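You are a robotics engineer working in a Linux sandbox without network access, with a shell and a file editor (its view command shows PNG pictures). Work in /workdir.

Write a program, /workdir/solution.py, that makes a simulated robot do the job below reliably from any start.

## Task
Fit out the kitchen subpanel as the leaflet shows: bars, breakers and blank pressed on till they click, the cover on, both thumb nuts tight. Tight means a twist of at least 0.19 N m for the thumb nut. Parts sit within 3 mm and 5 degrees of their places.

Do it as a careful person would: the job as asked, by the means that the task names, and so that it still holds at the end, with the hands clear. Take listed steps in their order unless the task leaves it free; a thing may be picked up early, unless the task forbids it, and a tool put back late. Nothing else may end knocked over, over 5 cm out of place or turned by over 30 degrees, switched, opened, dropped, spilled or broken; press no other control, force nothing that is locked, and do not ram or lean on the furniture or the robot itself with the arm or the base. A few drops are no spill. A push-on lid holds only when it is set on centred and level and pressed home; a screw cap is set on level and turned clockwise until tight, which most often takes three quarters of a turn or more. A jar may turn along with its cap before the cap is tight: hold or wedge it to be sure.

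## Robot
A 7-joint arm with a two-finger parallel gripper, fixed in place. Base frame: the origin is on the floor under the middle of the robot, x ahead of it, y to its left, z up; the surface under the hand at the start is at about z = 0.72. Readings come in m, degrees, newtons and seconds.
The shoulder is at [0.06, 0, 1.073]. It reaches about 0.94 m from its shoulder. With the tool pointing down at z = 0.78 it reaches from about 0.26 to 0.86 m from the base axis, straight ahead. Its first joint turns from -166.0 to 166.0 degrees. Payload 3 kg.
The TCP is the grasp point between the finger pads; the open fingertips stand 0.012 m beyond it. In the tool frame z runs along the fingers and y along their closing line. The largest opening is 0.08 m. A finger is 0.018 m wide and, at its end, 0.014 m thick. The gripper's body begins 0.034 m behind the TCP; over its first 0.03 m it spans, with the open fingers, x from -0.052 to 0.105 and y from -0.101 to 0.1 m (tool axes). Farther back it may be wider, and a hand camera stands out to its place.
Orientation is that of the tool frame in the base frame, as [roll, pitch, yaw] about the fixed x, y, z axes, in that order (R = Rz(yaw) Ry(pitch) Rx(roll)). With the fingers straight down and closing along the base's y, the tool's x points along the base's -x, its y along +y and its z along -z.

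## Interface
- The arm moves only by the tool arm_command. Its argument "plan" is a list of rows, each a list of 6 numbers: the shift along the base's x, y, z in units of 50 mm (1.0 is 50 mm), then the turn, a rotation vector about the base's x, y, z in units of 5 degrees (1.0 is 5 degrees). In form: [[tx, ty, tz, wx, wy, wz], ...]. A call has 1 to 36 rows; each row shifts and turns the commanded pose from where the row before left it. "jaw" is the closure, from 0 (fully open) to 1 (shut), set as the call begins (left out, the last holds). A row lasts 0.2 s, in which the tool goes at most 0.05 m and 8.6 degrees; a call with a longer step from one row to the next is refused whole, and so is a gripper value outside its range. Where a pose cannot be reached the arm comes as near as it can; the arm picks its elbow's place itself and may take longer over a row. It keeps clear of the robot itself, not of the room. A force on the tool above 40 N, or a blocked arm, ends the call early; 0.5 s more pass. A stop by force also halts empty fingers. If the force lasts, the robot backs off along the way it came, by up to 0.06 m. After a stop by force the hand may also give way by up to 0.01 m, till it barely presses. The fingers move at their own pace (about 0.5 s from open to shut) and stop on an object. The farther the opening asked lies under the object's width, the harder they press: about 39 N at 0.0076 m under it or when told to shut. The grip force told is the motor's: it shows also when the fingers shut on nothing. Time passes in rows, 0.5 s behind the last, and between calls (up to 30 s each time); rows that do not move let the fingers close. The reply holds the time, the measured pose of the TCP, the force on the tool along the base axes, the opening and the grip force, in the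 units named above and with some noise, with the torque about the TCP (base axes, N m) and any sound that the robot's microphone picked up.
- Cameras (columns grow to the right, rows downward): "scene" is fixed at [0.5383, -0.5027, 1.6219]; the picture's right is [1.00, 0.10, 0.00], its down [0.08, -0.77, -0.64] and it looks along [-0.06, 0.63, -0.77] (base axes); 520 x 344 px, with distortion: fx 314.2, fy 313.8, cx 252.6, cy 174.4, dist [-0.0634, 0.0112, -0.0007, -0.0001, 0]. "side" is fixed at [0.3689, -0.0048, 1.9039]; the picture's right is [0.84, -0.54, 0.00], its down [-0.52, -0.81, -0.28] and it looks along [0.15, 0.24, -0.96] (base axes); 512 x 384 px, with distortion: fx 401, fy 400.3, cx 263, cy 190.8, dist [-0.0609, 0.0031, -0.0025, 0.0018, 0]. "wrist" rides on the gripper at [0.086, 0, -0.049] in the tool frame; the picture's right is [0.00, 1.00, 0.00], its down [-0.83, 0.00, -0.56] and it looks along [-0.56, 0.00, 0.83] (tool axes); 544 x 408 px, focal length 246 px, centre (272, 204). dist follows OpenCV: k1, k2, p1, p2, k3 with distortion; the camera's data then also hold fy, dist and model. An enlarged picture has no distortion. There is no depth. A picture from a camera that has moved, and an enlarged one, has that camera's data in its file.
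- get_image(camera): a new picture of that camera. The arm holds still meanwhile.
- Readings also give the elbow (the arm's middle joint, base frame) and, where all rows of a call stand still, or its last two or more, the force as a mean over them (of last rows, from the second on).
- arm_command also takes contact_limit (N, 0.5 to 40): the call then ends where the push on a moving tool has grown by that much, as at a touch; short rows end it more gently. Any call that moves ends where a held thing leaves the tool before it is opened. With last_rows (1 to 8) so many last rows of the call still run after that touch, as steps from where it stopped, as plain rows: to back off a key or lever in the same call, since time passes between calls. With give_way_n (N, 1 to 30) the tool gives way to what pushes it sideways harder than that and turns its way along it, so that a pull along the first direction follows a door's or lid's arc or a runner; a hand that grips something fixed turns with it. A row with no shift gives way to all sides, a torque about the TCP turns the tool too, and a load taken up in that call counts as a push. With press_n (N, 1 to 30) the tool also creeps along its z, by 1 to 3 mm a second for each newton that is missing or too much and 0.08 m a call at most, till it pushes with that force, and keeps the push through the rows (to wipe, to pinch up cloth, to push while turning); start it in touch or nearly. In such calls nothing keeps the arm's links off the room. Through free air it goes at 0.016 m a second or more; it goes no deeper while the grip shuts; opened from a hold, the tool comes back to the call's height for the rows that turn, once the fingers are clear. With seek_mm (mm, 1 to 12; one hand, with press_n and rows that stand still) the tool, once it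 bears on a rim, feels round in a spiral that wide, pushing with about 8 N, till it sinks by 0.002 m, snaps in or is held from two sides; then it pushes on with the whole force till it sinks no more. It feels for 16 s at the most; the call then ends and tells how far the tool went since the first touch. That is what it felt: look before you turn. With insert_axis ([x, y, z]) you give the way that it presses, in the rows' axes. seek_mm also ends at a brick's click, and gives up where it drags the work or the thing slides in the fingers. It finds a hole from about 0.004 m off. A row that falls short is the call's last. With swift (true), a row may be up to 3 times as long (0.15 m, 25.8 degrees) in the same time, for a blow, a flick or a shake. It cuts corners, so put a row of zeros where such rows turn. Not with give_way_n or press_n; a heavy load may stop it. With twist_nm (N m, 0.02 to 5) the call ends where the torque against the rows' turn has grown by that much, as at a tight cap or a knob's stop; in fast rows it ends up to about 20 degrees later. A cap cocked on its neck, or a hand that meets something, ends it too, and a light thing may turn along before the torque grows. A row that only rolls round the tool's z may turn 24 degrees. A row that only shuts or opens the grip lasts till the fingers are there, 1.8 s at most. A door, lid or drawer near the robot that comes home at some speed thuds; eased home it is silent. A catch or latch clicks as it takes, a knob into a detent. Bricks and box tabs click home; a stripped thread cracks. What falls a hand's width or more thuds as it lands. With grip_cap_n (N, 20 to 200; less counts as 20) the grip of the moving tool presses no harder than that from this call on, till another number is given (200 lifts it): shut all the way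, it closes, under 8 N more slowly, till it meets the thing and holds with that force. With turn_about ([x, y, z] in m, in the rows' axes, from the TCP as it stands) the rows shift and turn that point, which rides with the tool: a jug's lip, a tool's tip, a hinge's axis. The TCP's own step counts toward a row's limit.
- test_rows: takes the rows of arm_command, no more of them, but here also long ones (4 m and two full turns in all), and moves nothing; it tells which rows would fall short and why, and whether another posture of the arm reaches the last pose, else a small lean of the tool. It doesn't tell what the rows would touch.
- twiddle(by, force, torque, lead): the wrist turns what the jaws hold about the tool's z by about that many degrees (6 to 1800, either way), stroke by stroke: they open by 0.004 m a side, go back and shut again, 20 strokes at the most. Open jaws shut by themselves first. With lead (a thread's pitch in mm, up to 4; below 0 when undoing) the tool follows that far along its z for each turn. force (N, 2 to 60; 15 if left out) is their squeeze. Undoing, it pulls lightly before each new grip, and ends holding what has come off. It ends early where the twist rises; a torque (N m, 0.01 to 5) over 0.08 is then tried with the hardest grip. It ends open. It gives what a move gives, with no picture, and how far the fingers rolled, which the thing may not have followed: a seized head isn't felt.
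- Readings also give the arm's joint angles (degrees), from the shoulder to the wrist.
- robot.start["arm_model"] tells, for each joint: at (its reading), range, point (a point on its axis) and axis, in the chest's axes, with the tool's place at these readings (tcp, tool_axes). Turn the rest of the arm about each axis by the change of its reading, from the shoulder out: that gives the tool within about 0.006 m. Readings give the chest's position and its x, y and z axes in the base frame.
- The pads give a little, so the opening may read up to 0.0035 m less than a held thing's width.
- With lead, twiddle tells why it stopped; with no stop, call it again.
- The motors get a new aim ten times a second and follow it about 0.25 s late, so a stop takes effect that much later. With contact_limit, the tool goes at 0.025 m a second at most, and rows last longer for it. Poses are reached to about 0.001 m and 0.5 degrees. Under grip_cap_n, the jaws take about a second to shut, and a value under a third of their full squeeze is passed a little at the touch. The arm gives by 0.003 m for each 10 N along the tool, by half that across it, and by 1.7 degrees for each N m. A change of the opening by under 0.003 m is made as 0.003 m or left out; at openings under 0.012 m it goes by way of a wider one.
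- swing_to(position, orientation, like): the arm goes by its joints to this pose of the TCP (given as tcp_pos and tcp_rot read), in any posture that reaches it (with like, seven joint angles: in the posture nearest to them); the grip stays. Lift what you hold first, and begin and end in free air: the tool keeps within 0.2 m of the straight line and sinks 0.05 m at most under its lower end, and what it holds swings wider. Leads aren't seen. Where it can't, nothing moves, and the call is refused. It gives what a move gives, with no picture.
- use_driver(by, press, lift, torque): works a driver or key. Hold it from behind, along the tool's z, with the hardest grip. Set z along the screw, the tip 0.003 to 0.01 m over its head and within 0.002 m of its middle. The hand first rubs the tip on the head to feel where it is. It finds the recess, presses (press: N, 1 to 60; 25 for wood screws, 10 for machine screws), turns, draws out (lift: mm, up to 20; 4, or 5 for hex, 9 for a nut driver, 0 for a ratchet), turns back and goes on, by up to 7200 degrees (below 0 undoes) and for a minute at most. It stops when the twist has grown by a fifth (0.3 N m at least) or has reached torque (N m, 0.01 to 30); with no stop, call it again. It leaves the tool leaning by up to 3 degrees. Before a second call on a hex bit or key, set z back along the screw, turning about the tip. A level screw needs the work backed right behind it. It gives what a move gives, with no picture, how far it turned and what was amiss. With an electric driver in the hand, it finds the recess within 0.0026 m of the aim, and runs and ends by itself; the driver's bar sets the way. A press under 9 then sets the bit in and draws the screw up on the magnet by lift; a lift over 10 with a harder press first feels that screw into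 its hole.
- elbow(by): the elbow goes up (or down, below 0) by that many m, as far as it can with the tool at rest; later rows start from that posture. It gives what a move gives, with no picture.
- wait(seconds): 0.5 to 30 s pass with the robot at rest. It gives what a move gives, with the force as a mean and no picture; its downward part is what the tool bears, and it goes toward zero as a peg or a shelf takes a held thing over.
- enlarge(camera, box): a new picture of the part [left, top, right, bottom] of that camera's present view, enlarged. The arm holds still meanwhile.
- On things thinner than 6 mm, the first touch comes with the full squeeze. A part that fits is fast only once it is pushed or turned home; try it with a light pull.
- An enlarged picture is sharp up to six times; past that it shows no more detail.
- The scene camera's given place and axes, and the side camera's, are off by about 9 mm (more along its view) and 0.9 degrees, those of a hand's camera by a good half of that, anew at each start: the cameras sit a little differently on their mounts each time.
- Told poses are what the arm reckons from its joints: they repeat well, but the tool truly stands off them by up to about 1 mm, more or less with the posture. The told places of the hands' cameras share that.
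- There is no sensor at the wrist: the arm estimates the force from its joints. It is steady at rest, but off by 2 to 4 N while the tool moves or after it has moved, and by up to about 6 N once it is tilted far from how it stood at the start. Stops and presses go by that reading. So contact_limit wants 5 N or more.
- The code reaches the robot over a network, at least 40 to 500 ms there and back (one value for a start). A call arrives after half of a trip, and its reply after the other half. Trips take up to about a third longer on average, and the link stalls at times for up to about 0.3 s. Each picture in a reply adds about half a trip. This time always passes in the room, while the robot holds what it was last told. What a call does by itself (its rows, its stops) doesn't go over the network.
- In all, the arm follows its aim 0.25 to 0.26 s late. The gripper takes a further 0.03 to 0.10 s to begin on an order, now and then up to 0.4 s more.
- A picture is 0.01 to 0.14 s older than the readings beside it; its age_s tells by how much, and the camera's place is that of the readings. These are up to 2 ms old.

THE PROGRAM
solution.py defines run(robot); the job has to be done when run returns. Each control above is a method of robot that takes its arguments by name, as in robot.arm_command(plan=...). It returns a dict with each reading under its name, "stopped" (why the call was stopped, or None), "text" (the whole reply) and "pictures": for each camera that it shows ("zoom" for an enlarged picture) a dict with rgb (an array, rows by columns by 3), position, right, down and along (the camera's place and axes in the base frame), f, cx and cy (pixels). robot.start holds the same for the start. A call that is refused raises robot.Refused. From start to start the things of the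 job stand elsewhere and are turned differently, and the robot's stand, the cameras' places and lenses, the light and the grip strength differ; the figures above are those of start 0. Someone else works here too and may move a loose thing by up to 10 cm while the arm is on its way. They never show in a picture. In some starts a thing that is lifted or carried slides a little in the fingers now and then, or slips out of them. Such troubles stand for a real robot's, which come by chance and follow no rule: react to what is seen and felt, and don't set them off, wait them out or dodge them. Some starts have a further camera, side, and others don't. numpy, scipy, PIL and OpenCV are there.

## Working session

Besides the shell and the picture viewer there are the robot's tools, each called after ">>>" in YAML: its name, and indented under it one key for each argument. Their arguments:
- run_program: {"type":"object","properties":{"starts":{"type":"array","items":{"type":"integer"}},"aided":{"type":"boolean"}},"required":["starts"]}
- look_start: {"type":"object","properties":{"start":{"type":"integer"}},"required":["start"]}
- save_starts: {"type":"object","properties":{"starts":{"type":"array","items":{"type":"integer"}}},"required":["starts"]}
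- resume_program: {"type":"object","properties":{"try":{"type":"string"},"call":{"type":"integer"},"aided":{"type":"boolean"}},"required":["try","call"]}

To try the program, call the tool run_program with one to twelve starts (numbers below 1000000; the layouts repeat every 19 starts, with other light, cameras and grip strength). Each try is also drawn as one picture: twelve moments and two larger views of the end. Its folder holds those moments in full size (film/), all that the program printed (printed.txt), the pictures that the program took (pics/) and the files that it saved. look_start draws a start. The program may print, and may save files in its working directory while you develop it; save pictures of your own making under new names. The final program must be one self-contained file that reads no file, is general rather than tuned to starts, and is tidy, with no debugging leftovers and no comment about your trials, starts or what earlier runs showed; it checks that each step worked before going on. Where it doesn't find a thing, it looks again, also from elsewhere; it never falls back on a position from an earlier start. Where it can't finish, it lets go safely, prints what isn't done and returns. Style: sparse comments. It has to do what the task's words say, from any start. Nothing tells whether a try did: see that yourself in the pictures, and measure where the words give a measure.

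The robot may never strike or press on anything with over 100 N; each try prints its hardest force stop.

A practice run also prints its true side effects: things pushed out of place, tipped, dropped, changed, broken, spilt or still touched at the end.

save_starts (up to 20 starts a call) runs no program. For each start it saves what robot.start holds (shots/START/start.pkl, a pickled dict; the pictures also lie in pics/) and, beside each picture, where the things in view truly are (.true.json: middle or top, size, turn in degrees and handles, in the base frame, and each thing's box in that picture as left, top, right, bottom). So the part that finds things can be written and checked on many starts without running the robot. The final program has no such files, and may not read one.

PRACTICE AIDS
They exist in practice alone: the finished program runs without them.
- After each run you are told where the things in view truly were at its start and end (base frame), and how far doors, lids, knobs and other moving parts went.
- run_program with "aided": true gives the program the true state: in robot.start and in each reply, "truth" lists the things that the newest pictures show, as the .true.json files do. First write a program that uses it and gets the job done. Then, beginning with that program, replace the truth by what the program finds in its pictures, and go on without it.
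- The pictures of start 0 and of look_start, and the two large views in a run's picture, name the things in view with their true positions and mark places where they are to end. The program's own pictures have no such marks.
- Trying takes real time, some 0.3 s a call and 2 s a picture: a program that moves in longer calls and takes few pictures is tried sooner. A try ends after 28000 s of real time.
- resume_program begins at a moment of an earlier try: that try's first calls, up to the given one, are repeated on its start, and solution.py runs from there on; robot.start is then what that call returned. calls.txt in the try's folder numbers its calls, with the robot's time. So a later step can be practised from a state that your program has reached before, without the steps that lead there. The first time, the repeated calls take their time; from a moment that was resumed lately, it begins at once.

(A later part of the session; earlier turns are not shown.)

>>> run_program:
  starts: [13,14,15,16]

```text
start 13: the program ran to its end; ended at 1288 s after 738 calls; force stops 0; side effects: none; picture: runs/030_start13/film.png
truly, at the start (base frame, m): subpanel cover middle [0.773, 0.028, 0.737], turned -155.0 degrees; neutral bar middle [0.3, 0.696, 0.728], turned 46.0 degrees; ground bar middle [0.231, 0.517, 0.728], turned 78.0 degrees; double breaker middle [0.405, 0.576, 0.745], turned 145.0 degrees; red breaker middle [0.474, 0.485, 0.732], turned -75.0 degrees; blue breaker middle [0.216, 0.317, 0.732], turned 145.0 degrees; yellow breaker middle [0.566, 0.374, 0.754], turned -122.0 degrees; yellow breaker middle [0.287, 0.223, 0.732], turned 64.0 degrees; red breaker middle [0.116, 0.438, 0.732], turned -142.0 degrees; blue breaker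 middle [0.154, 0.581, 0.732], turned 167.0 degrees; thumb nut middle [0.346, 0.156, 0.728], turned 140.0 degrees; thumb nut middle [0.291, 0.363, 0.728], turned 78.0 degrees; filler blank middle [0.097, 0.659, 0.732], turned -116.0 degrees
truly, at the end (base frame, m): subpanel cover middle [0.773, 0.028, 0.737], turned -155.0 degrees; neutral bar middle [0.3, 0.696, 0.728], turned 46.0 degrees; ground bar middle [0.231, 0.517, 0.728], turned 78.0 degrees; double breaker middle [0.405, 0.576, 0.745], turned 145.0 degrees; red breaker middle [0.474, 0.485, 0.732], turned -75.0 degrees; blue breaker middle [0.216, 0.317, 0.732], turned 145.0 degrees; yellow breaker middle [0.566, 0.374, 0.754], turned -122.0 degrees; yellow breaker middle [0.287, 0.223, 0.732], turned 64.0 degrees; red breaker middle [0.116, 0.438, 0.732], turned -142.0 degrees; blue breaker middle [0.154, 0.581, 0.732], turned 167.0 degrees; thumb nut middle [0.338, 0.204, 0.728], turned -75.0 degrees; thumb nut middle [0.72, 0.329, 0.728], turned 53.0 degrees; filler blank middle [0.028, 0.631, 0.729], turned -79.0 degrees
Trying again: the arm did not arrive (stopped in row 4: the held thing left the tool; the commanded pose is now the measured one).
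Trying again: the spot is not free.
Trying again: the spot is not free.
Trying again: the spot is not free.
Trying again: the hand met something.
Trying again: the hand met something.
Trying again: the hand met something.
Trying again: the hand met something.
Trying again: the hand met something.
Trying again: the hand met something.
Trying again: the hand met something.
Trying again: the hand met something.
Trying again: the hand met something.
Trying again: the hand met something.
Trying again: the hand met something.
Trying again: the hand met something.
Trying again: the hand met something.

start 14: the program ran to its end; ended at 9452 s after 5684 calls; force stops 0; side effects: none; picture: runs/030_start14/film.png
truly, at the start (base frame, m): subpanel cover middle [0.202, -0.522, 0.737], turned -168.0 degrees; neutral bar middle [0.891, -0.021, 0.728], turned 164.0 degrees; ground bar middle [0.589, 0.094, 0.728], turned -135.0 degrees; double breaker middle [0.402, -0.11, 0.745], turned -21.0 degrees; red breaker middle [0.705, 0.147, 0.732], turned 169.0 degrees; blue breaker middle [0.73, -0.263, 0.732], turned 136.0 degrees; yellow breaker middle [0.737, -0.007, 0.732], turned 48.0 degrees; yellow breaker middle [0.668, -0.109, 0.732], turned 15.0 degrees; red breaker middle [0.819, 0.096, 0.732], turned -157.0 degrees; blue breaker middle [0.458, 0.007, 0.732], turned 119.0 degrees; thumb nut middle [0.275, -0.248, 0.728], turned -99.0 degrees; thumb nut middle [0.547, -0.08, 0.728], turned -144.0 degrees; filler blank middle [0.596, 0.02, 0.732], turned -52.0 degrees
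truly, at the end (base frame, m): subpanel cover middle [0.202, -0.522, 0.737], turned -168.0 degrees; neutral bar middle [0.891, -0.021, 0.728], turned 164.0 degrees; ground bar middle [0.589, 0.094, 0.728], turned -135.0 degrees; double breaker middle [0.402, -0.11, 0.745], turned -21.0 degrees; red breaker middle [0.705, 0.147, 0.732], turned 169.0 degrees; blue breaker middle [0.73, -0.263, 0.732], turned 136.0 degrees; yellow breaker middle [0.737, -0.007, 0.732], turned 48.0 degrees; yellow breaker middle [0.668, -0.109, 0.732], turned 15.0 degrees; red breaker middle [0.819, 0.096, 0.732], turned -157.0 degrees; blue breaker middle [0.458, 0.007, 0.732], turned 119.0 degrees; thumb nut middle [0.347, -0.886, 0.732], turned 103.0 degrees; thumb nut middle [0.773, -0.1, 0.728], turned -73.0 degrees; filler blank middle [0.489, -0.558, 0.729], turned 40.0 degrees; subpanel leaflet middle [0.817, -0.464, 0.853], turned -137.0 degrees
Trying again: the blank would not stand up.
Trying again: the hand met something.
Trying again: the blank would not stand up.
Trying again: the hand met something.
Trying again: something is in the way of the blank.
Trying again: something is in the way of the blank.
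Trying again: the blank would not stand up.
Trying again: the hand met something.
Trying again: the blank would not stand up.
Trying again: the blank would not stand up.
Trying again: the blank would not stand up.
Trying again: the blank would not stand up.

start 15: the program ran to its end; ended at 1760 s after 821 calls; force stops 0; side effects: none; picture: runs/030_start15/film.png
truly, at the start (base frame, m): subpanel cover middle [0.509, -0.239, 0.737], turned -165.0 degrees; neutral bar middle [0.507, 0.554, 0.728], turned -102.0 degrees; ground bar middle [0.405, 0.474, 0.728], turned 97.0 degrees; double breaker middle [0.764, 0.244, 0.745], turned 23.0 degrees; red breaker middle [0.689, 0.507, 0.732], turned -43.0 degrees; blue breaker middle [0.485, 0.315, 0.732], turned 112.0 degrees; yellow breaker middle [0.416, 0.611, 0.732], turned 168.0 degrees; yellow breaker middle [0.473, 0.425, 0.732], turned 4.0 degrees; red breaker middle [0.646, 0.303, 0.732], turned -85.0 degrees; blue breaker middle [0.321, 0.405, 0.732], turned -157.0 degrees; thumb nut middle [0.374, 0.239, 0.728], turned 72.0 degrees; thumb nut middle [0.385, 0.129, 0.728], turned -74.0 degrees; filler blank middle [0.617, 0.389, 0.732], turned -146.0 degrees
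truly, at the end (base frame, m): subpanel cover middle [0.509, -0.239, 0.737], turned -165.0 degrees; neutral bar middle [0.507, 0.554, 0.728], turned -102.0 degrees; ground bar middle [0.405, 0.474, 0.728], turned 97.0 degrees; double breaker middle [0.764, 0.244, 0.745], turned 23.0 degrees; red breaker middle [0.689, 0.507, 0.732], turned -43.0 degrees; blue breaker middle [0.485, 0.315, 0.732], turned 112.0 degrees; yellow breaker middle [0.416, 0.611, 0.732], turned 168.0 degrees; yellow breaker middle [0.473, 0.425, 0.732], turned 4.0 degrees; red breaker middle [0.646, 0.303, 0.732], turned -85.0 degrees; blue breaker middle [0.321, 0.405, 0.732], turned -157.0 degrees; thumb nut middle [0.373, 0.239, 0.728], turned 67.0 degrees; thumb nut middle [0.742, -0.151, 0.728], turned -174.0 degrees; filler blank middle [0.542, -0.451, 0.729], turned -40.0 degrees
Trying again: the arm did not arrive (stopped in row 2: the held thing left the tool; the commanded pose is now the measured one).
Trying again: the thumb nut slipped out.
Trying again: the blank was not gripped.
Trying again: the hand met something.
Trying again: something is in the way of the blank.
Trying again: the hand met something.
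Trying again: something is in the way of the blank.
Trying again: something is in the way of the blank.
Trying again: the hand met something.
Trying again: the hand met something.
Trying again: something is in the way of the blank.
Trying again: something is in the way of the blank.
Trying again: something is in the way of the blank.
Trying again: something is in the way of the blank.
Trying again: something is in the way of the blank.

start 16: the program ran to its end; ended at 137 s after 67 calls; force stops 0; side effects: none; picture: runs/030_start16/film.png
truly, at the start (base frame, m): subpanel cover middle [0.586, 0.213, 0.737], turned 40.0 degrees; neutral bar middle [0.21, 0.692, 0.728], turned 114.0 degrees; ground bar middle [0.136, 0.823, 0.728], turned 50.0 degrees; double breaker middle [0.307, 0.784, 0.745], turned 61.0 degrees; red breaker middle [0.365, 0.643, 0.732], turned 141.0 degrees; blue breaker middle [-0.025, 0.465, 0.732], turned -126.0 degrees; yellow breaker middle [0.1, 0.389, 0.732], turned -8.0 degrees; yellow breaker middle [0.116, 0.637, 0.732], turned 30.0 degrees; red breaker middle [-0.082, 0.634, 0.732], turned 178.0 degrees; blue breaker middle [0.056, 0.534, 0.732], turned -85.0 degrees; thumb nut middle [0.333, 0.173, 0.728], turned -70.0 degrees; thumb nut middle [0.207, 0.318, 0.728], turned -35.0 degrees; filler blank middle [0.022, 0.728, 0.732], turned -78.0 degrees
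truly, at the end (base frame, m): subpanel cover middle [0.586, 0.213, 0.737], turned 40.0 degrees; neutral bar middle [0.21, 0.692, 0.728], turned 114.0 degrees; ground bar middle [0.136, 0.823, 0.728], turned 50.0 degrees; double breaker middle [0.307, 0.784, 0.745], turned 61.0 degrees; red breaker middle [0.365, 0.643, 0.732], turned 141.0 degrees; blue breaker middle [-0.025, 0.465, 0.732], turned -126.0 degrees; yellow breaker middle [0.1, 0.389, 0.732], turned -8.0 degrees; yellow breaker middle [0.116, 0.637, 0.732], turned 30.0 degrees; red breaker middle [-0.082, 0.634, 0.732], turned 178.0 degrees; blue breaker middle [0.056, 0.534, 0.732], turned -85.0 degrees; thumb nut middle [0.333, 0.173, 0.728], turned -70.0 degrees; thumb nut middle [0.591, 0.371, 0.731], turned -30.0 degrees; filler blank middle [0.022, 0.728, 0.732], turned -78.0 degrees; subpanel leaflet middle [0.679, 0.601, 0.853], turned -51.0 degrees
```

```bash
cd /workdir && ls && wc -l src/*.py && for s in 13 14 15 16; do echo == $s; wc -l runs/030_start$s/trace.txt; head -c 1500 runs/030_start$s/printed.txt; done
```

```text
__pycache__
a.txt
b.txt
build.sh
cal0.pkl
devlib.py
devvis.py
dims.py
dims2.py
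e1.py
e2.py
e3.py
e4.py
e5.py
e6.py
ed.py
exp1.py
exp2.py
exp3.py
exp4.py
lay
mont.py
pics
replay.py
rl.py
runs
shots
show.py
showc.py
showe.py
showp.py
showv.py
solution.py
src
src_v1
src_v2
src_v3
start0
t1.py
t_any.py
t_bar.py
t_blank.py
t_cov.py
t_cov2.py
t_ex.py
t_in.py
t_m.py
t_neu.py
t_nut.py
t_par.py
t_plan.py
t_route.py
t_seat.py
t_seek.py
t_slip.py
t_stock.py
t_stud.py
t_way.py
t_why.py
t_x.py
tri.py
tri2.py
v
x_all.py
x_bar.py
x_cov.py
x_cov2.py
x_drop.py
x_e1.py
x_end.py
x_ins.py
x_lib.py
x_nut.py
x_survey.py
x_trace.py
   219 src/a_geom.py
   108 src/b_models.py
   166 src/c_fit.py
   214 src/d_seek.py
   133 src/d_stray.py
   165 src/e_arm.py
   155 src/f_world.py
   271 src/g_look.py
   176 src/h_grips.py
   249 src/i_hand.py
   305 src/j_job.py
    15 src/z_run.py
  2176 total
== 13
184 runs/030_start13/trace.txt
Trying again: the arm did not arrive (stopped in row 4: the held thing left the tool; the commanded pose is now the measured one).
Trying again: the spot is not free.
Trying again: the spot is not free.
Trying again: the spot is not free.
Trying again: the hand met something.
Trying again: the hand met something.
Trying again: the hand met something.
Trying again: the hand met something.
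Trying again: the hand met something.
Trying again: the hand met something.
Trying again: the hand met something.
Trying again: the hand met something.
Trying again: the hand met something.
Trying again: the hand met something.
Trying again: the hand met something.
Trying again: the hand met something.
Trying again: the hand met something.
== 14
1404 runs/030_start14/trace.txt
Trying again: the blank would not stand up.
Trying again: the hand met something.
Trying again: the blank would not stand up.
Trying again: the hand met something.
Trying again: something is in the way of the blank.
Trying again: something is in the way of the blank.
Trying again: the blank would not stand up.
Trying again: the hand met something.
Trying again: the blank would not stand up.
Trying again: the blank would not stand up.
Trying again: the blank would not stand up.
Trying again: the blank would not stand up.
== 15
205 runs/030_start15/trace.txt
Trying again: the arm did not arrive (stopped in row 2: the held thing left the tool; the commanded pose is now the measured one).
Trying again: the thumb nut slipped out.
Trying again: the blank was not gripped.
Trying again: the hand met something.
Trying again: something is in the way of the blank.
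Trying again: the hand met something.
Trying again: something is in the way of the blank.
Trying again: something is in the way of the blank.
Trying again: the hand met something.
Trying again: the hand met something.
Trying again: something is in the way of the blank.
Trying again: something is in the way of the blank.
Trying again: something is in the way of the blank.
Trying again: something is in the way of the blank.
Trying again: something is in the way of the blank.
== 16
7 runs/030_start16/trace.txt
```

```bash
cd /workdir && cat runs/030_start16/trace.txt | head -80; cat x_e1.py x_drop.py x_trace.py x_all.py x_lib.py
```

```text
  survey 10 views n51
stock ['lea [105. 383.] rest0', 'cov [314.  45.] rest0', 'dou [-287.  252.] rest2', 'red [-147.  193.] rest2', 'red [-456. -130.] rest2', 'blu [-288. -102.] rest2', 'blu [-297. -210.] rest2', 'yel [-318.   12.] rest2', 'yel [-155. -174.] rest2', 'gro [-436.  157.] rest1', 'thu [ -28. -149.] rest0', 'thu [ 163. -162.] rest0', 'neu [-291.  118.] rest1', 'bla [-449.   11.] rest0'] lacking []
checkpoint 0 51
  inspect True thu [ -29. -149.] rest0 n55
  take tilt 0 w 26.0 gap 25.6 grip 35.9 F -0.7 n64
DROP thumb nut bench 0.08 78.63189147437149 8.267968711810916 n64
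FAILED the arm did not arrive (the held thing left the tool; the commanded pose is now the measured one)

def run(robot):
    j=Fitter(Counting(robot)); j.get_bearings(); s=int(robot.start['tcp_pos'][0]*1e4)
    rng=np.random.default_rng(s); todo=[]
    for name,n,h in (('thumb nut',3,.08),('blank',3,.08),('ground bar',2,.09),('red breaker',2,.13)):
        todo+=[(name,'bench',h,rng.uniform(50,85),rng.uniform(-20,20)) for _ in range(n)]
    experiments(j,todo,s)

import traceback
def overlay(views,kind,T,name):
    ims=[]
    for v in views:
        im=v.rgb[:,:,::-1].copy()
        if T is not None:
            e=Edges(v,kind.shape,T,[])
            for p in v.project(apply(T,kind.shape.points[e.index])): cv2.circle(im,tuple((p*8).astype(int)),6,(255,255,0),-1,cv2.LINE_AA,3)
        ims.append(cv2.resize(im,(400,300),interpolation=cv2.INTER_AREA))
    cv2.imwrite(name,np.hstack(ims))
_ex=Looker.examine
def ex(j,t):
    got=[]; v0=j.view
    j.view=lambda *a:(got.append(v0(*a)),got[-1])[1]
    place=apply(t.pose,hub(t.kind)); others=[(x.kind.name,x.pose,x.fitted) for x in j.things if x is not t]; t0=time.process_time()
    try: r=_ex(j,t)
    finally: del j.view
    n=j.arm.robot.n
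    pickle.dump(dict(kind=t.kind.name,place=place,things=others,panel=j.panel,mount=j.arm.mount,wood=j.wood,calls=n,pose=t.pose if r else None),open(f'ex_{n}.pkl','wb'))
    overlay(got,t.kind,t.pose if r else None,f'ex_{n}.png')
    note(f'  examine {r} {where(j,t)} z {(t.centre[2]-j.ground)*1e3:.0f} up {t.pose[2,:3].round(2)} astray {t.astray} cpu {time.process_time()-t0:.0f} n{n}')
    return r
Looker.examine=ex
trace(Handler,'way_back',lambda j,r,t:f'rank {r[1].rank} cost {r[1].cost:.0f} w {r[1].width*1e3:.0f}' if r else 'NONE')
trace(Looker,'survey',lambda j,r,*a:f'{len(r)} views')
def drop(j,place,height,pitch,roll=0,turn=0):
    a=j.arm; t=j.held; ob=j.obstacles()
    for yaw in np.arange(0,360,20)+turn:
        T=spin(EZ,yaw)@DOWN@spin(EY,pitch)@spin(EX,roll)
        T[:3,3]+=place*[1,1,0]+(j.ground+height)*EZ-apply(T@j.in_hand,t.kind.shape.centre)
        q,ok=j.linkage.solve(T)
        if ok[0] and j.leeway(ob,T,j.linkage.forward(q)[1][0],.012)>=.012:
            try: j.travel(T); break
            except NoWay: pass
    else: note('no drop pose'); a.follow([raised(a.aim,.02)])
    a.jaws(min(.08,j.width+.02)); a.follow([raised(a.aim,.03)],rest=3); a.jaws(0); j.recover()
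def spot(j,how,rng):
    cov=pick(j,'cover')
    if how=='panel': return apply(j.panel,[rng.uniform(-.12,.12),rng.uniform(-.085,.085),0])
    if how=='cover': return apply(cov.pose,[rng.uniform(-.13,.13),rng.uniform(-.09,.09),0])
    if how=='part':
        o=[t for t in j.things if t.kind in BREAKERS and not t.fitted and t is not j.held]; return o[rng.integers(len(o))].centre+rng.normal(0,.012,3)
    if how=='wall': return apply(j.panel,[rng.choice([-.185,.185]),rng.uniform(-.08,.08),0])
    ob=j.obstacles(); grid=apply(j.panel,[(x,y,0) for x in np.arange(-.5,.5,.03) for y in np.arange(-.08,.3,.03)])
    sp=cKDTree(ob.points[:,:2]).query(grid[:,:2])[0]-abs(np.linalg.norm((grid-j.linkage.shoulder)[:,:2],axis=1)-.6)*.3
    return grid[sp.argmax()]
def experiments(j,todo,seed=0):
    rng=np.random.default_rng(seed)
    for name,how,height,pitch,roll in todo:
        kind=KINDS[name]; seat=[s for k,s in STEPS if k is kind][0]; seats=j.ways_in(kind,seat)
        try:
            if j.held and j.held.kind is not kind: j.persist(j.recover)
            if not j.held: j.persist(j.fetch,kind,seats)
            note('DROP',name,how,height,pitch,roll,f'n{j.arm.robot.n}')
            drop(j,spot(j,how,rng),height,pitch,roll,rng.uniform(0,360))
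            def again():
                j.search(kind)
                j.current=[t for t in j.things if t.kind is kind][-1]
                j.fetch(kind,seats)
            j.persist(again); save(j,f'd{j.arm.robot.n}')
        except Trouble as e:
            note('FAILED',e); return
        except Exception:
            note(traceback.format_exc()); return
    j.persist(j.recover)
trace(Looker,'inspect',lambda j,r,t:f'{r} {where(j,t)}')
trace(Looker,'forget',lambda j,r,t:f'{where(j,t)}')
trace(Handler,'take',lambda j,r,t,g:f'tilt {np.degrees(np.arccos(-j.arm.tool[2,2])):.0f} w {g.width*1e3:.1f} gap {j.arm.gap*1e3:.1f} grip {j.arm.reply["grip_force"]} F {j.arm.force[2]}')
trace(Handler,'set_down',lambda j,r,s:f'tilt {np.degrees(np.arccos(-j.arm.tool[2,2])):.0f} ag {getattr(j,"agreement",0):.2f} inhand {tw(j.in_hand@j.grip.pose)}')
trace(Handler,'roll',lambda j,r,t,g:'done')
trace(Fitter,'sight',lambda j,r,s:f'hand {j.agreement:.2f} {tw(j.in_hand@j.grip.pose)} panel {j.panel_agreement:.2f} {tw(inv(j.panel)@j.local)[[0,1,5]]}')
trace(Fitter,'lower_to',lambda j,r,seat,*a:f'touch {j.height_over(seat)*1e3:.1f}')
trace(Arm,'press',lambda a,r,n:f'{n} z {a.tool[2,3]*1e3:.1f} F {a.force[2]} snaps {a.snaps} pops {a.pops}')
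trace(Fitter,'nut_height',lambda j,r,h:f'{r*1e3:.1f}')
trace(Fitter,'stroke',lambda j,r,*a:f'{(r[0]*100).round().astype(int)} {(r[1]*1e4-240).round().astype(int)}')
trace(Mover,'route',lambda j,r,g:len(r[1])>1 and f'via {len(r[1])}')

_run=run
_gb=Fitter.get_bearings
def gb(j):
    _gb(j); note('stock',[where(j,t) for t in j.things],'lacking',[k.name for k in j.lacking()]); save(j,'0'); j.count=0
Fitter.get_bearings=gb
_co=Fitter.carry_out
def co(j,kind,seat):
    note(kind.name); _co(j,kind,seat); j.count+=1; save(j,str(j.count))
Fitter.carry_out=co
def run(robot):
    import resource
    _run(Counting(robot)); note('cpu',round(time.process_time()),'MB',resource.getrusage(0).ru_maxrss//1024)

import pickle,time
np.set_printoptions(suppress=True,linewidth=160,precision=4)
def tw(T): return (untwist(T)*[1e3,1e3,1e3,57.3,57.3,57.3]).round(1)
def dump(name,views,**k):
    pickle.dump(dict(views=[dict(rgb=v.rgb.astype(np.uint8),f=v.f,middle=v.middle,told=v.told,tool=v.tool,gap=v.gap) for v in views],**k),open(name+'.pkl','wb'))
KINDS={k.name:k for k in list(STOCK)+[LEAFLET]}
def restore(j,s):
    L=pickle.load(open(f'/workdir/lay/{s}.pkl','rb')); j.panel=L['panel']; j.arm.mount[:]=L['mount']; j.wood=L['wood']
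    j.things=[Thing(KINDS[n],T) for n,T in L['things']]
def pick(j,name,i=0): return [t for t in j.things if t.kind.name.startswith(name)][i]
def note(*a):
    with open('trace.txt','a') as o: print(*a,file=o)
def trace(cls,name,fmt):
    f=getattr(cls,name)
    def g(self,*a,**k):
        try: r=f(self,*a,**k)
        except Trouble as e:
            note(f'  {name}: TROUBLE {e} n{getattr(self,"arm",self).robot.n}'); raise
        o=fmt(self,r,*a)
        if o: note(f'  {name}',o,f'n{getattr(self,"arm",self).robot.n}')
        return r
    setattr(cls,name,g)
def where(j,t): return f"{t.kind.name[:3]} {(apply(inv(j.panel),t.centre)[:2]*1e3).round()} rest{t.rest}"
class Counting:
    def __init__(s,r,n=0): s._r=r; s.n=n; s.start=r.start; s.Refused=r.Refused
    def __getattr__(s,k):
        f=getattr(s._r,k)
        def g(**a):
            s.n+=1; r=f(**a)
            with open('log.txt','a') as o: o.write(repr((s.n,k,{x:(len(y) if x=='plan' else np.round(y,3).tolist() if isinstance(y,list) else y) for x,y in a.items()},{x:r.get(x) for x in ('t','tcp_pos','tcp_rot','joint angles','wrist_force','wrist_torque','finger_gap','stopped')},[l for l in r.get('text','').split('\n') if l.startswith('heard') or 'short' in l]))+'\n')
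            return r
        return g
def save(j,tag):
    r=j.arm.robot
    pickle.dump(dict(n=r.n,start=r.start,aim=j.arm.aim,panel=j.panel,mount=j.arm.mount,wood=j.wood,things=[(t.kind.name,t.pose,t.fitted) for t in j.things],
        held=j.things.index(j.held) if j.held else None,in_hand=j.in_hand,width=getattr(j,'width',0),local=getattr(j,'local',None)),open(f'ck_{tag}.pkl','wb')); note('checkpoint',tag,r.n)
def resume(robot,path):
    L=pickle.load(open('/workdir/runs/'+path+'.pkl','rb')); r=Counting(robot,L['n']); r.start=L['start']; j=Fitter(r)
    j.arm.command([[0.0]*6]); j.arm.aim=L['aim']; j.panel=L['panel']; j.arm.mount[:]=L['mount']; j.wood=L['wood']; j.things=[]
    for n,T,f in L['things']: j.things.append(Thing(KINDS[n],T)); j.things[-1].fitted=f
    j.held=None if L['held'] is None else j.things[L['held']]; j.in_hand=L['in_hand']; j.width=L['width']; j.local=L['local']; j.current=None; j.agreement=0
    return j
def extra(a): return [l[:110] for l in a.reply['text'].split('\n') if not l.startswith(('mean','t:','tcp_','wrist_','finger_','grip_','joint','elbow','chest'))]
```

```bash
cd /workdir && cat src/a_geom.py src/b_models.py src/e_arm.py
```

```text
import collections
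import contextlib
import functools
import itertools

import cv2
import numpy as np
from scipy.spatial import ConvexHull, cKDTree
from scipy.spatial.transform import Rotation

MM = 1e-3
EX, EY, EZ = np.eye(3)
WOOD, DARK, RED, BLUE, GREEN, YELLOW, COPPER, BRASS, WHITE, GREY, DULL = range(11)


# ---------------------------------------------------------------- poses

def unit(v):
    return v / np.linalg.norm(v, axis=-1, keepdims=True)


def shift(x=0.0, y=0.0, z=0.0):
    T = np.eye(4)
    T[:3, 3] = x, y, z
    return T


def spin(axis, degrees):
    x, y, z = axis
    K = np.array([[0, -z, y], [z, 0, -x], [-y, x, 0]])
    a = np.radians(degrees)
    T = np.eye(4)
    T[:3, :3] += np.sin(a) * K + (1 - np.cos(a)) * K @ K
    return T


def frame(R, p):
    T = np.eye(4)
    T[:3, :3], T[:3, 3] = R, p
    return T


def inv(T):
    return frame(T[:3, :3].T, -T[:3, :3].T @ T[:3, 3])


def apply(T, points):
    return np.asarray(points) @ T[:3, :3].T + T[:3, 3]


def twist(v):
    return frame(Rotation.from_rotvec(v[3:]).as_matrix(), v[:3])


def untwist(T):
    return np.r_[T[:3, 3], Rotation.from_matrix(T[:3, :3]).as_rotvec()]


def apart(A, B):
    """Distance (m) and angle (degrees) between two poses."""
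    d = untwist(inv(A) @ B)
    return np.linalg.norm(d[:3]), np.degrees(np.linalg.norm(d[3:]))


def heading(v):
    return np.degrees(np.arctan2(v[1], v[0]))


def wrap(degrees, period=360):
    return (degrees + period / 2) % period - period / 2


def raised(T, dz):
    return shift(z=dz) @ T


def backed(tool, distance):
    """The hand drawn back as steeply as it can go without its pads scraping."""
    return shift(*distance * unit(EZ - tool[2, 1] * tool[:3, 1])) @ tool


DOWN = spin(EY, 180)


# ---------------------------------------------------------------- shapes

class Solid:
    """A convex body; its corners are given in mm."""

    def __init__(self, corners, tone=None, outlined=True):
        self.corners = np.array(corners, float) * MM
        self.tone, self.outlined = tone, outlined
        planes = ConvexHull(self.corners).equations
        self.planes = planes[np.sort(np.unique(planes.round(5) + 0.0, axis=0, return_index=True)[1])]
        self.touch = abs(self.corners @ self.planes[:, :3].T + self.planes[:, 3]) < 1e-6
        self.lo, self.hi = self.corners.min(0), self.corners.max(0)

    def edges(self):
        for i, j in itertools.combinations(range(len(self.corners)), 2):
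            faces = np.flatnonzero(self.touch[i] & self.touch[j])
            if len(faces) == 2:
                yield self.corners[i], self.corners[j], *self.planes[faces, :3]

    def surface(self, spacing):
        """Points spread over the faces, with their normals."""
        for plane, on in zip(self.planes, self.touch.T):
            face, n = self.corners[on], plane[:3]
            u = unit(np.cross(n, np.eye(3)[np.argmin(abs(n))]))
            axes = np.array([u, np.cross(n, u)])
            flat = face @ axes.T
            grids = []
            for lo, hi in zip(flat.min(0), flat.max(0)):
                count = max(1, round((hi - lo) / spacing))
                grids.append(lo + (np.arange(count) + 0.5) * (hi - lo) / count)
            if np.ptp(flat, axis=0).min() > 2.5 * MM:
                points = np.array(list(itertools.product(*grids))) @ axes - plane[3] * n
                for p in points[self.depth(points) < 1e-6]:
                    yield p, n

    def depth(self, points):
        """Roughly the distance from the body; negative inside."""
        return (points @ self.planes[:, :3].T + self.planes[:, 3]).max(-1)

    def hides(self, points, eye, grow):
        height = points @ self.planes[:, :3].T + self.planes[:, 3] - grow
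        rate = (eye - points) @ self.planes[:, :3].T
        t = -height / np.where(abs(rate) < 1e-12, 1e-12, rate)
        entry = np.where(rate < 0, t, 0).max(-1).clip(0)
        leave = np.where(rate >= 0, t, 1).min(-1).clip(None, 1)
        return entry < leave


def span(v):
    return (-v, v) if np.isscalar(v) else v


def box(x, y, z, tone=None, outlined=True):
    return Solid(list(itertools.product(span(x), span(y), span(z))), tone, outlined)


def taper(levels, tone=None, outlined=True):
    """A body through rectangles (x, y, z) stacked along z."""
    return Solid([(a, b, z) for x, y, z in levels for a in span(x) for b in span(y)], tone, outlined)


def circle(x, y, z, radius, sides=12):
    a = np.arange(sides) * 2 * np.pi / sides
    return np.c_[x + radius * np.cos(a), y + radius * np.sin(a), np.full(sides, z)]


def prism(x, y, z, radius, tone=None, outlined=True, sides=12):
    return Solid(np.vstack([circle(x, y, h, radius, sides) for h in z]), tone, outlined)


def rectangle(x, y, z):
    (x0, x1), (y0, y1) = span(x), span(y)
    return np.array([[x0, y0, z], [x1, y0, z], [x1, y1, z], [x0, y1, z]])


class Shape:
    """Solids and flat outlines (mm, anticlockwise seen from outside), sampled for fitting to pictures."""

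    def __init__(self, solids, marks=(), step=2.0, patch=8.0):
        self.solids = solids
        lines = [e for s in solids if s.outlined for e in s.edges()]
        for mark in marks:
            mark = np.array(mark, float) * MM
            n = unit(np.cross(mark[1] - mark[0], mark[2] - mark[1]))
            lines += [(a, b, n, -n) for a, b in zip(mark, np.roll(mark, -1, 0))]
        rows = [np.zeros((0, 12))]
        for a, b, n1, n2 in lines:
            count = max(1, round(np.linalg.norm(b - a) / (step * MM)))
            t = (np.arange(count)[:, None] + 0.5) / count
            rows.append(np.c_[a + t * (b - a), np.tile(np.r_[unit(b - a), n1, n2], (count, 1))])
        self.points, self.tangents, self.left, self.right = np.hsplit(np.vstack(rows), 4)
        self.is_mark = (self.left * self.right).sum(1) < -0.999
        spots = [(p, n, s.tone) for s in solids if s.tone is not None for p, n in s.surface(patch * MM)]
        self.spots, self.normals, self.tones = (np.array([s[i] for s in spots]) for i in range(3))
        self.corners = np.vstack([s.corners for s in solids])
        self.lo, self.hi = self.corners.min(0), self.corners.max(0)
        self.centre = (self.lo + self.hi) / 2
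        self.radius = np.linalg.norm(self.hi - self.lo) / 2

    def cloud(self):
        """Points all over the shape, for keeping clear of it."""
        points = [p for s in self.solids for p, _ in s.surface(12 * MM)]
        for a, b, *_ in (e for s in self.solids for e in s.edges()):
            points += list(np.linspace(a, b, int(np.linalg.norm(b - a) / (6 * MM)) + 2))
        return np.unique(np.round(points, 4), axis=0)

    @functools.cache
    def toned(self, tone):
        """What of the shape may show that tone; anything can be printed on white."""
        solids = [s for s in self.solids if s.tone in (tone, WHITE) or (s.tone == DULL and tone in (DARK, GREY))]
        return Shape(solids, step=50, patch=50) if solids else None

    def distance(self, points, most):
        """Roughly how near the points come, up to most."""
        points = points[((points > self.lo - most) & (points < self.hi + most)).all(1)]
        return min(most, self.depth(points).min()) if len(points) else most

    def hides(self, points, eye, grow=-0.2 * MM):
        hidden = np.zeros(len(points), bool)
        for solid in self.solids:
            hidden |= solid.hides(points, eye, grow)
        return hidden

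    def depth(self, points):
        return np.min([s.depth(points) for s in self.solids], 0)

    def outline(self, eye):
        """Which edge points can be seen from eye."""
        ray = unit(eye - self.points)
        a, b = (ray * self.left).sum(1), (ray * self.right).sum(1)
        sharp = (self.left * self.right).sum(1) < 0.3
        shown = np.where(self.is_mark, a > 0.15, (a * b < 0) | (sharp & (np.minimum(a, b) > 0.15)))
        index = np.flatnonzero(shown)
        return index[~self.hides(self.points[index], eye)]


# ---------------------------------------------------------------- the things, in mm

PITCH, FLOOR, BED, RIM, LEDGE, SHEET, STUD, PINS = 25.8, 13.5, 18.5, 66.0, 68.0, 2.0, 138.0, 72.0
BENCH = np.array([[-0.65, -0.22], [0.65, 0.51]])
UPRIGHT = np.eye(4)
STUDS = [Solid(np.vstack([circle(x, 0, z, r) for z, r in ((64, 2.9), (77.2, 2.9), (79.8, 2.1))])) for x in (-STUD, STUD)]


class Kind:
    """A sort of part: its shape, the tone to seek it by, the ways it mostly lies and those it may fall into."""

    def __init__(self, name, shape, tone, rests, odd=(), period=360, blur=6.0, bulk=None):
        self.name, self.shape, self.tone, self.period, self.blur = name, shape, tone, period, blur * MM
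        self.bulk = Shape(bulk, step=5) if bulk else shape
        self.rests, self.odd_rests = ([self.grounded(R) for R in group] for group in (rests, odd))

    def lowest(self, T):
        return apply(T, self.shape.corners)[:, 2].min()

    def grounded(self, T, ground=0.0):
        return raised(T, ground - self.lowest(T))


def breaker(name, tone, half):
    nose = taper([(half, 22, 44), (half, 22, 58.5), (half - 1.4, 20.6, 60)], tone)
    toggle = box(half - 7.9, (-7.6, -1.4), (59, 68.4), DARK)
    screws = [circle(x, -30.3, 46.3, 3.2) for x in ([0] if half < 20 else [-PITCH / 2, PITCH / 2])]
    shape = Shape([box(half - 0.1, 37.8, (0.1, 45.4), DARK), nose, toggle], screws, step=1.5, patch=7)
    return Kind(name, shape, tone, [UPRIGHT, spin(EY, 90), spin(EY, -90)], [spin(EX, 90), spin(EX, -90)])


def bar(name, base, metal, tone):
    marks = [circle(x, 0, 0, 3.6)[::-1] for x in (-40, 40)]
    for x in np.arange(-4, 5) * 11:
        hole = circle(x, 14, 5.8, 1.9, 8)[:, [0, 2, 1]]
        marks += [hole[::-1], hole * [1, -1, 1], circle(x, 0, 22, 3.2, 8)]
    shape = Shape([box(54.8, 7.75, (0, 9), base), box(51.7, 5.8, (8, 20.7), metal)], marks, step=1.5, patch=7)
    return Kind(name, shape, tone, [UPRIGHT, spin(EX, 99.6)], [spin(EX, -99.6)], blur=4)


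def cover():
    sheet = [box(155, y, (0, SHEET), GREY, False) for y in ((-110, -23.8), (23.8, 110))]
    sheet += [box(x, 23.8, (0, SHEET), GREY, False) for x in ((-155, -117.3), (117.3, 155))]
    labels = [box(60, (y - 10, y + 10), (1, SHEET + 0.2), YELLOW) for y in (-88, 88)]
    handles = [box(40.8, (y - 4.5, y + 4.5), (23, 35), DARK) for y in (-50, 50)]
    posts = [prism(x, y, (1, 24), 4, outlined=False, sides=6) for x in (-34, 34) for y in (-50, 50)]
    marks = [rectangle(154.8, 109.7, SHEET), rectangle(117.4, 23.6, SHEET)]
    marks += [circle(x, 0, SHEET, 4) for x in (-STUD, STUD)]
    return Kind('cover', Shape(sheet + labels + handles + posts, marks, step=3, patch=16), YELLOW, [UPRIGHT], period=180)


def thumb_nut():
    solids = [prism(0, 0, (4.2, 16), 13.2, BRASS), prism(0, 0, (0, 4.5), 8.1, BRASS)]
    shape = Shape(solids, [circle(0, 0, 16, 3.1), circle(0, 0, 0, 4.4)[::-1]], step=1.2, patch=5)
    return Kind('thumb nut', shape, BRASS, [UPRIGHT], [spin(EX, 90), spin(EX, 180)], period=30)


def blank():
    solids = [box(11.6, 22.7, (0, 4), DARK), box(12, 27.6, (3.3, 6.1), DARK), box(4.6, 16.6, (5.5, 22.6), DARK)]
    odd = [spin(EY, 114), spin(EY, -114), spin(EY, 180)]
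    return Kind('blank', Shape(solids, step=1.2, patch=6), DARK, [UPRIGHT], odd, period=180)


def panel():
    walls = [box(155, y, (FLOOR, RIM), DULL, False) for y in ((-110, -106), (106, 110))]
    walls += [box(x, 110, (FLOOR, RIM), DULL, False) for x in ((-155, -151), (151, 155))]
    floor = [box(167, 122, (0, 9), None, False), box(155, 110, (9, FLOOR), DULL, False)]
    bed = [box(121.2, 43.7, (FLOOR, BED), DARK, False), box(116.3, (13.6, 26.4), (BED - 1, BED + 0.8), COPPER, False)]
    rails = [box(121.2, y, (FLOOR, 22.5), None, False) for y in ((-43.7, -39.5), (39.5, 43.7))]
    slots = np.arange(-4, 5) * PITCH
    stabs = [box((x - 0.6, x + 0.6), (13.5, 26.5), (BED, 28), None, False) for x in slots]
    labels = [box((x - 7.1, x + 7.1), (-58.1, -43.9), (FLOOR - 1, FLOOR + 0.25), WHITE, False) for x in slots]
    posts = [prism(x, 0, (FLOOR, RIM - 1), 7) for x in (-STUD, STUD)]
    pins = [prism(x, y, (FLOOR, 20.3), 3, sides=8) for x in (-40, 40) for y in (-PINS, PINS)]
    marks = [rectangle(154.9, 109.9, RIM), rectangle(151, 106, RIM), rectangle(116.3, (13.6, 26.4), BED + 0.8)]
    marks += [rectangle((x - 7.1, x + 7.1), (-58.1, -43.9), FLOOR + 0.25) for x in slots]
    solids = walls + floor + bed + rails + stabs + labels + posts + STUDS + pins
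    bulk = walls + floor + [box(121.2, 43.7, (FLOOR, BED))] + [box((x - 7, x + 7), 7, (0, 80)) for x in (-STUD, STUD)]
    return Kind('panel', Shape(solids, marks, step=3, patch=22), COPPER, [UPRIGHT], blur=45, bulk=bulk)


def leaflet():
    face = [(x, y, z) for x in (-210, 210) for y, z in ((0, 0), (143, 265), (147, 263), (5, 0))]
    prop = [(x, y, z) for x in (-205, 205) for y, z in ((6, 0), (100, 172), (185, 0))]
    return Kind('leaflet', Shape([Solid(face, WHITE), Solid(prop, None, False)], step=8, patch=40), WHITE, [UPRIGHT], blur=60)


PANEL, LEAFLET, COVER = panel(), leaflet(), cover()
GROUND_BAR, NEUTRAL_BAR = bar('ground bar', GREEN, COPPER, GREEN), bar('neutral bar', GREY, DULL, GREY)
DOUBLE = breaker('double breaker', GREEN, 25.3)
RED_BREAKER, BLUE_BREAKER, YELLOW_BREAKER = (
    breaker(name + ' breaker', tone, 12.4) for name, tone in (('red', RED), ('blue', BLUE), ('yellow', YELLOW)))
NUT, BLANK = thumb_nut(), blank()
BARS, BREAKERS = (GROUND_BAR, NEUTRAL_BAR), (DOUBLE, RED_BREAKER, BLUE_BREAKER, YELLOW_BREAKER)
STOCK = {COVER: 1, DOUBLE: 1, RED_BREAKER: 2, BLUE_BREAKER: 2, YELLOW_BREAKER: 2, GROUND_BAR: 1, NUT: 2,
         NEUTRAL_BAR: 1, BLANK: 1}

STAND = Shape([box((-50, 195), 185, (690, 760)), prism(60, 0, (750, 1150), 105, sides=8)], step=50)
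FINGER = Shape([box(9.5, (0, 14.5), (-8, 12)), taper([(10, (4, 16), -8), (11, (8, 27), -24), (11, (0, 27), -40)])])
PALM = Shape([taper([(23, 102, -34), (33, 104, -50), (33, 104, -100)]), box((-54, -25), 17, (-80, -36)),
              Solid([(x, y, z) for x, z in ((97, -41), (113, -65), (92, -81), (25, -85), (25, -55)) for y in (-15, 15)]),
              prism(0, 0, (-170, -100), 48, sides=8), box(35, (0, 96), (-150, -100))], step=50)


def fingers(tool, gap):
    return [(FINGER, tool @ spin(EZ, a) @ shift(y=gap / 2)) for a in (0, 180)]


# ---------------------------------------------------------------- the arm

OPEN, SHUT = 0.08, 0.0


class Trouble(Exception):
    """A step that did not work out."""


class NoWay(Trouble):
    """A move that was not begun."""


class Linkage:
    """The arm's joints. Postures are sought with the elbow on top."""

    def __init__(self, reading):
        model = reading['arm_model']
        chest = frame(np.array(reading['chest axes']).T, reading['chest position'])
        self.at, self.points = np.array(model['at']), apply(chest, model['point'])
        self.axes = unit(np.array(model['axis']) @ chest[:3, :3].T)
        self.tool = chest @ frame(Rotation.from_matrix(np.array(model['tool_axes']).T).as_matrix(), model['tcp'])
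        self.shoulder = self.points[0]
        self.limits = np.array(model['range']) + [1.5, -1.5]
        self.easy = self.limits + np.array([[7], [7], [110], [2], [60], [2.5], [4]]) * [1, -1]
        self.easy[3, 0] = 36

    def forward(self, q):
        """Tool poses, joint places and joint axes for rows of joint angles."""
        q = np.atleast_2d(q)
        T, points, axes = np.tile(np.eye(4), (len(q), 1, 1)), [], []
        for point, axis, angle in zip(self.points, self.axes, np.radians(q - self.at).T):
            points.append(T[:, :3, :3] @ point + T[:, :3, 3])
            axes.append(T[:, :3, :3] @ axis)
            K = np.cross(np.eye(3), axis)
            step = np.tile(np.eye(4), (len(q), 1, 1))
            step[:, :3, :3] += np.sin(angle)[:, None, None] * K + (1 - np.cos(angle))[:, None, None] * (K @ K)
            step[:, :3, 3] = point - step[:, :3, :3] @ point
            T = T @ step
        return T @ self.tool, np.stack(points, 1), np.stack(axes, 1)

    def solve(self, poses, start=None):
        """Joint angles for tool poses, and which they reach: well within the joints' ranges, or else from start on."""
        poses = np.reshape(poses, (-1, 4, 4))
        q = np.tile([0.0, 20, 0, 110, 0, 55, 0] if start is None else start, (len(poses), 1))
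        limits = self.easy if start is None else self.limits
        if start is None:
            q[:, 0] = heading((poses[:, :3, 3] - 0.2 * poses[:, :3, 2] - self.shoulder).T)
            q[:, 6] = wrap(q[:, 0] - heading(poses[:, :3, 1].T) + 135) - 45
        for _ in range(25):
            tool, points, axes = self.forward(q)
            turn = Rotation.from_matrix(poses[:, :3, :3] @ tool[:, :3, :3].transpose(0, 2, 1)).as_rotvec()
            error = np.c_[poses[:, :3, 3] - tool[:, :3, 3], 0.3 * turn]
            J = np.concatenate([np.cross(axes, tool[:, None, :3, 3] - points), 0.3 * axes], 2)
            J[:, 2] *= 0.5
            step = J @ np.linalg.solve(J.transpose(0, 2, 1) @ J + 2e-4 * np.eye(6), error[..., None])
            step[:, 2] *= 0.5
            q = (q + np.degrees(step[..., 0]).clip(-12, 12)).clip(*limits.T)
        return q, np.linalg.norm(error, axis=1) < 0.5 * MM

    def strain(self, postures):
        """How far (degrees) postures come within 20 degrees of the ends of the joints' ranges."""
        return (20 - np.minimum(postures - self.limits[:, 0], self.limits[:, 1] - postures)).clip(0).sum(-1)

    def bearing(self, point):
        return heading(point - self.shoulder)


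class Arm:
    """The robot's controls, in terms of tool poses."""

    def __init__(self, robot):
        self.robot, self.linkage, self.mount = robot, Linkage(robot.start), np.eye(4)
        self.snaps = self.pops = 0
        self.note(robot.start)
        self.aim = self.tool
        picture = robot.start['pictures']['wrist']
        self.camera = inv(self.tool) @ View(picture, self.tool, self.gap, self.mount).told
        self.frame_size = np.array(picture['rgb'].shape[1::-1])
        self.focal = picture['f']

    def note(self, reply):
        self.reply = reply
        self.tool = frame(Rotation.from_euler('xyz', reply['tcp_rot'], degrees=True).as_matrix(), reply['tcp_pos'])
        self.q, self.gap = np.array(reply['joint angles']), reply['finger_gap']
        self.force = np.array(reply.get('mean force', reply['wrist_force']))
        heard = ''.join(line for line in reply['text'].splitlines() if line.startswith('heard'))
        self.snaps, self.pops = self.snaps + heard.count('snap'), self.pops + heard.count('pop')
        if reply['stopped']:
            self.aim = self.tool
        return reply['stopped']

    def command(self, rows, **options):
        try:
            return self.note(self.robot.arm_command(plan=rows, **options))
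        except self.robot.Refused as refusal:
            self.aim = self.tool
            raise Trouble(f'a move was refused ({refusal})')

    def follow(self, poses, stride=0.035, roll=7.0, rest=0, gap=None, **options):
        """Sets the jaws to gap and goes through the poses in straight lines. Gives the reason if it is stopped."""
        rows = []
        if gap is not None:
            rows, options['jaw'] = [[0.0] * 6] * 3, float(np.clip(1 - gap / OPEN, 0, 1))
        for T in poses:
            move = T[:3, 3] - self.aim[:3, 3]
            swing = Rotation.from_matrix(T[:3, :3] @ self.aim[:3, :3].T).as_rotvec(degrees=True)
            only_rolls = np.linalg.norm(move) < 1e-6 and np.linalg.norm(np.cross(swing, T[:3, 2])) < 1e-3
            count = int(max(np.linalg.norm(move) / stride, np.linalg.norm(swing) / (roll if only_rolls else 7))) + 1
            rows += [np.r_[move / 0.05 / count, swing / 5 / count].tolist()] * count
            self.aim = T
        rows += [[0.0] * 6] * rest
        for i in range(0, len(rows), 36):
            if self.command(rows[i:i + 36], **options):
                break
        return self.reply['stopped']

    def swing(self, goal, posture):
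        """Goes to a pose with all joints turning evenly, in stages."""
        stages = int((abs(posture - self.q) / [45, 45, 45, 60, 90, 90, 170]).max()) + 1
        path = np.linspace(self.q, posture, stages + 1)[1:]
        for q, T in zip(path, list(self.linkage.forward(path)[0][:-1]) + [goal]):
            angles = Rotation.from_matrix(T[:3, :3]).as_euler('xyz', degrees=True)
            try:
                reply = self.robot.swing_to(position=T[:3, 3].tolist(), orientation=angles.tolist(), like=q.tolist())
                self.aim = T
                self.note(reply)
            except self.robot.Refused:
                self.follow(self.linkage.forward(np.linspace(self.q, q, 12)[1:])[0])
            if self.reply['stopped']:
                break
        return self.reply['stopped']

    def press(self, force, **options):
        """Pushes straight down. The arm gives under the push, so its aim then lies below it."""
        if not self.command([[0.0] * 6] * 6, press_n=force, insert_axis=[0, 0, -1], **options):
            self.aim = raised(self.tool, -max(0.0, self.force[2]) * 0.3 * MM)

    def jaws(self, gap):
        self.follow([], gap=gap)

    def gaze(self, target, distance, yaw, tilt=0.0, roll=0.0):
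        """The tool pose from which the camera looks at target."""
        T = spin(EZ, yaw) @ spin(EY, tilt) @ spin(EX, roll) @ DOWN
        return shift(*(target - apply(T @ self.camera, [0, 0, distance]))) @ T

    def view(self, around=None):
        """A picture; enlarged to just hold the points around, if these are given."""
        zoom = 1.0
        if around is not None:
            local = apply(inv(self.tool @ self.camera @ self.mount), around)
            uv = (self.focal * local[:, :2] / local[:, 2:].clip(0.01) + self.frame_size / 2).clip(0, self.frame_size)
            zoom = min(4.0, (self.frame_size / (np.ptp(uv, axis=0) + 1)).min())
        if zoom < 1.2:
            picture = self.robot.get_image(camera='wrist')['pictures']['wrist']
        else:
            half = self.frame_size / zoom / 2
            middle = ((uv.min(0) + uv.max(0)) / 2).clip(half, self.frame_size - half)
            corners = np.r_[middle - half, middle + half].round().astype(int).tolist()
            picture = self.robot.enlarge(camera='wrist', box=corners)['pictures']['zoom']
        view = View(picture, self.tool, self.gap, self.mount)
        view.tool = self.tool = view.told @ inv(self.camera)
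        return view
```

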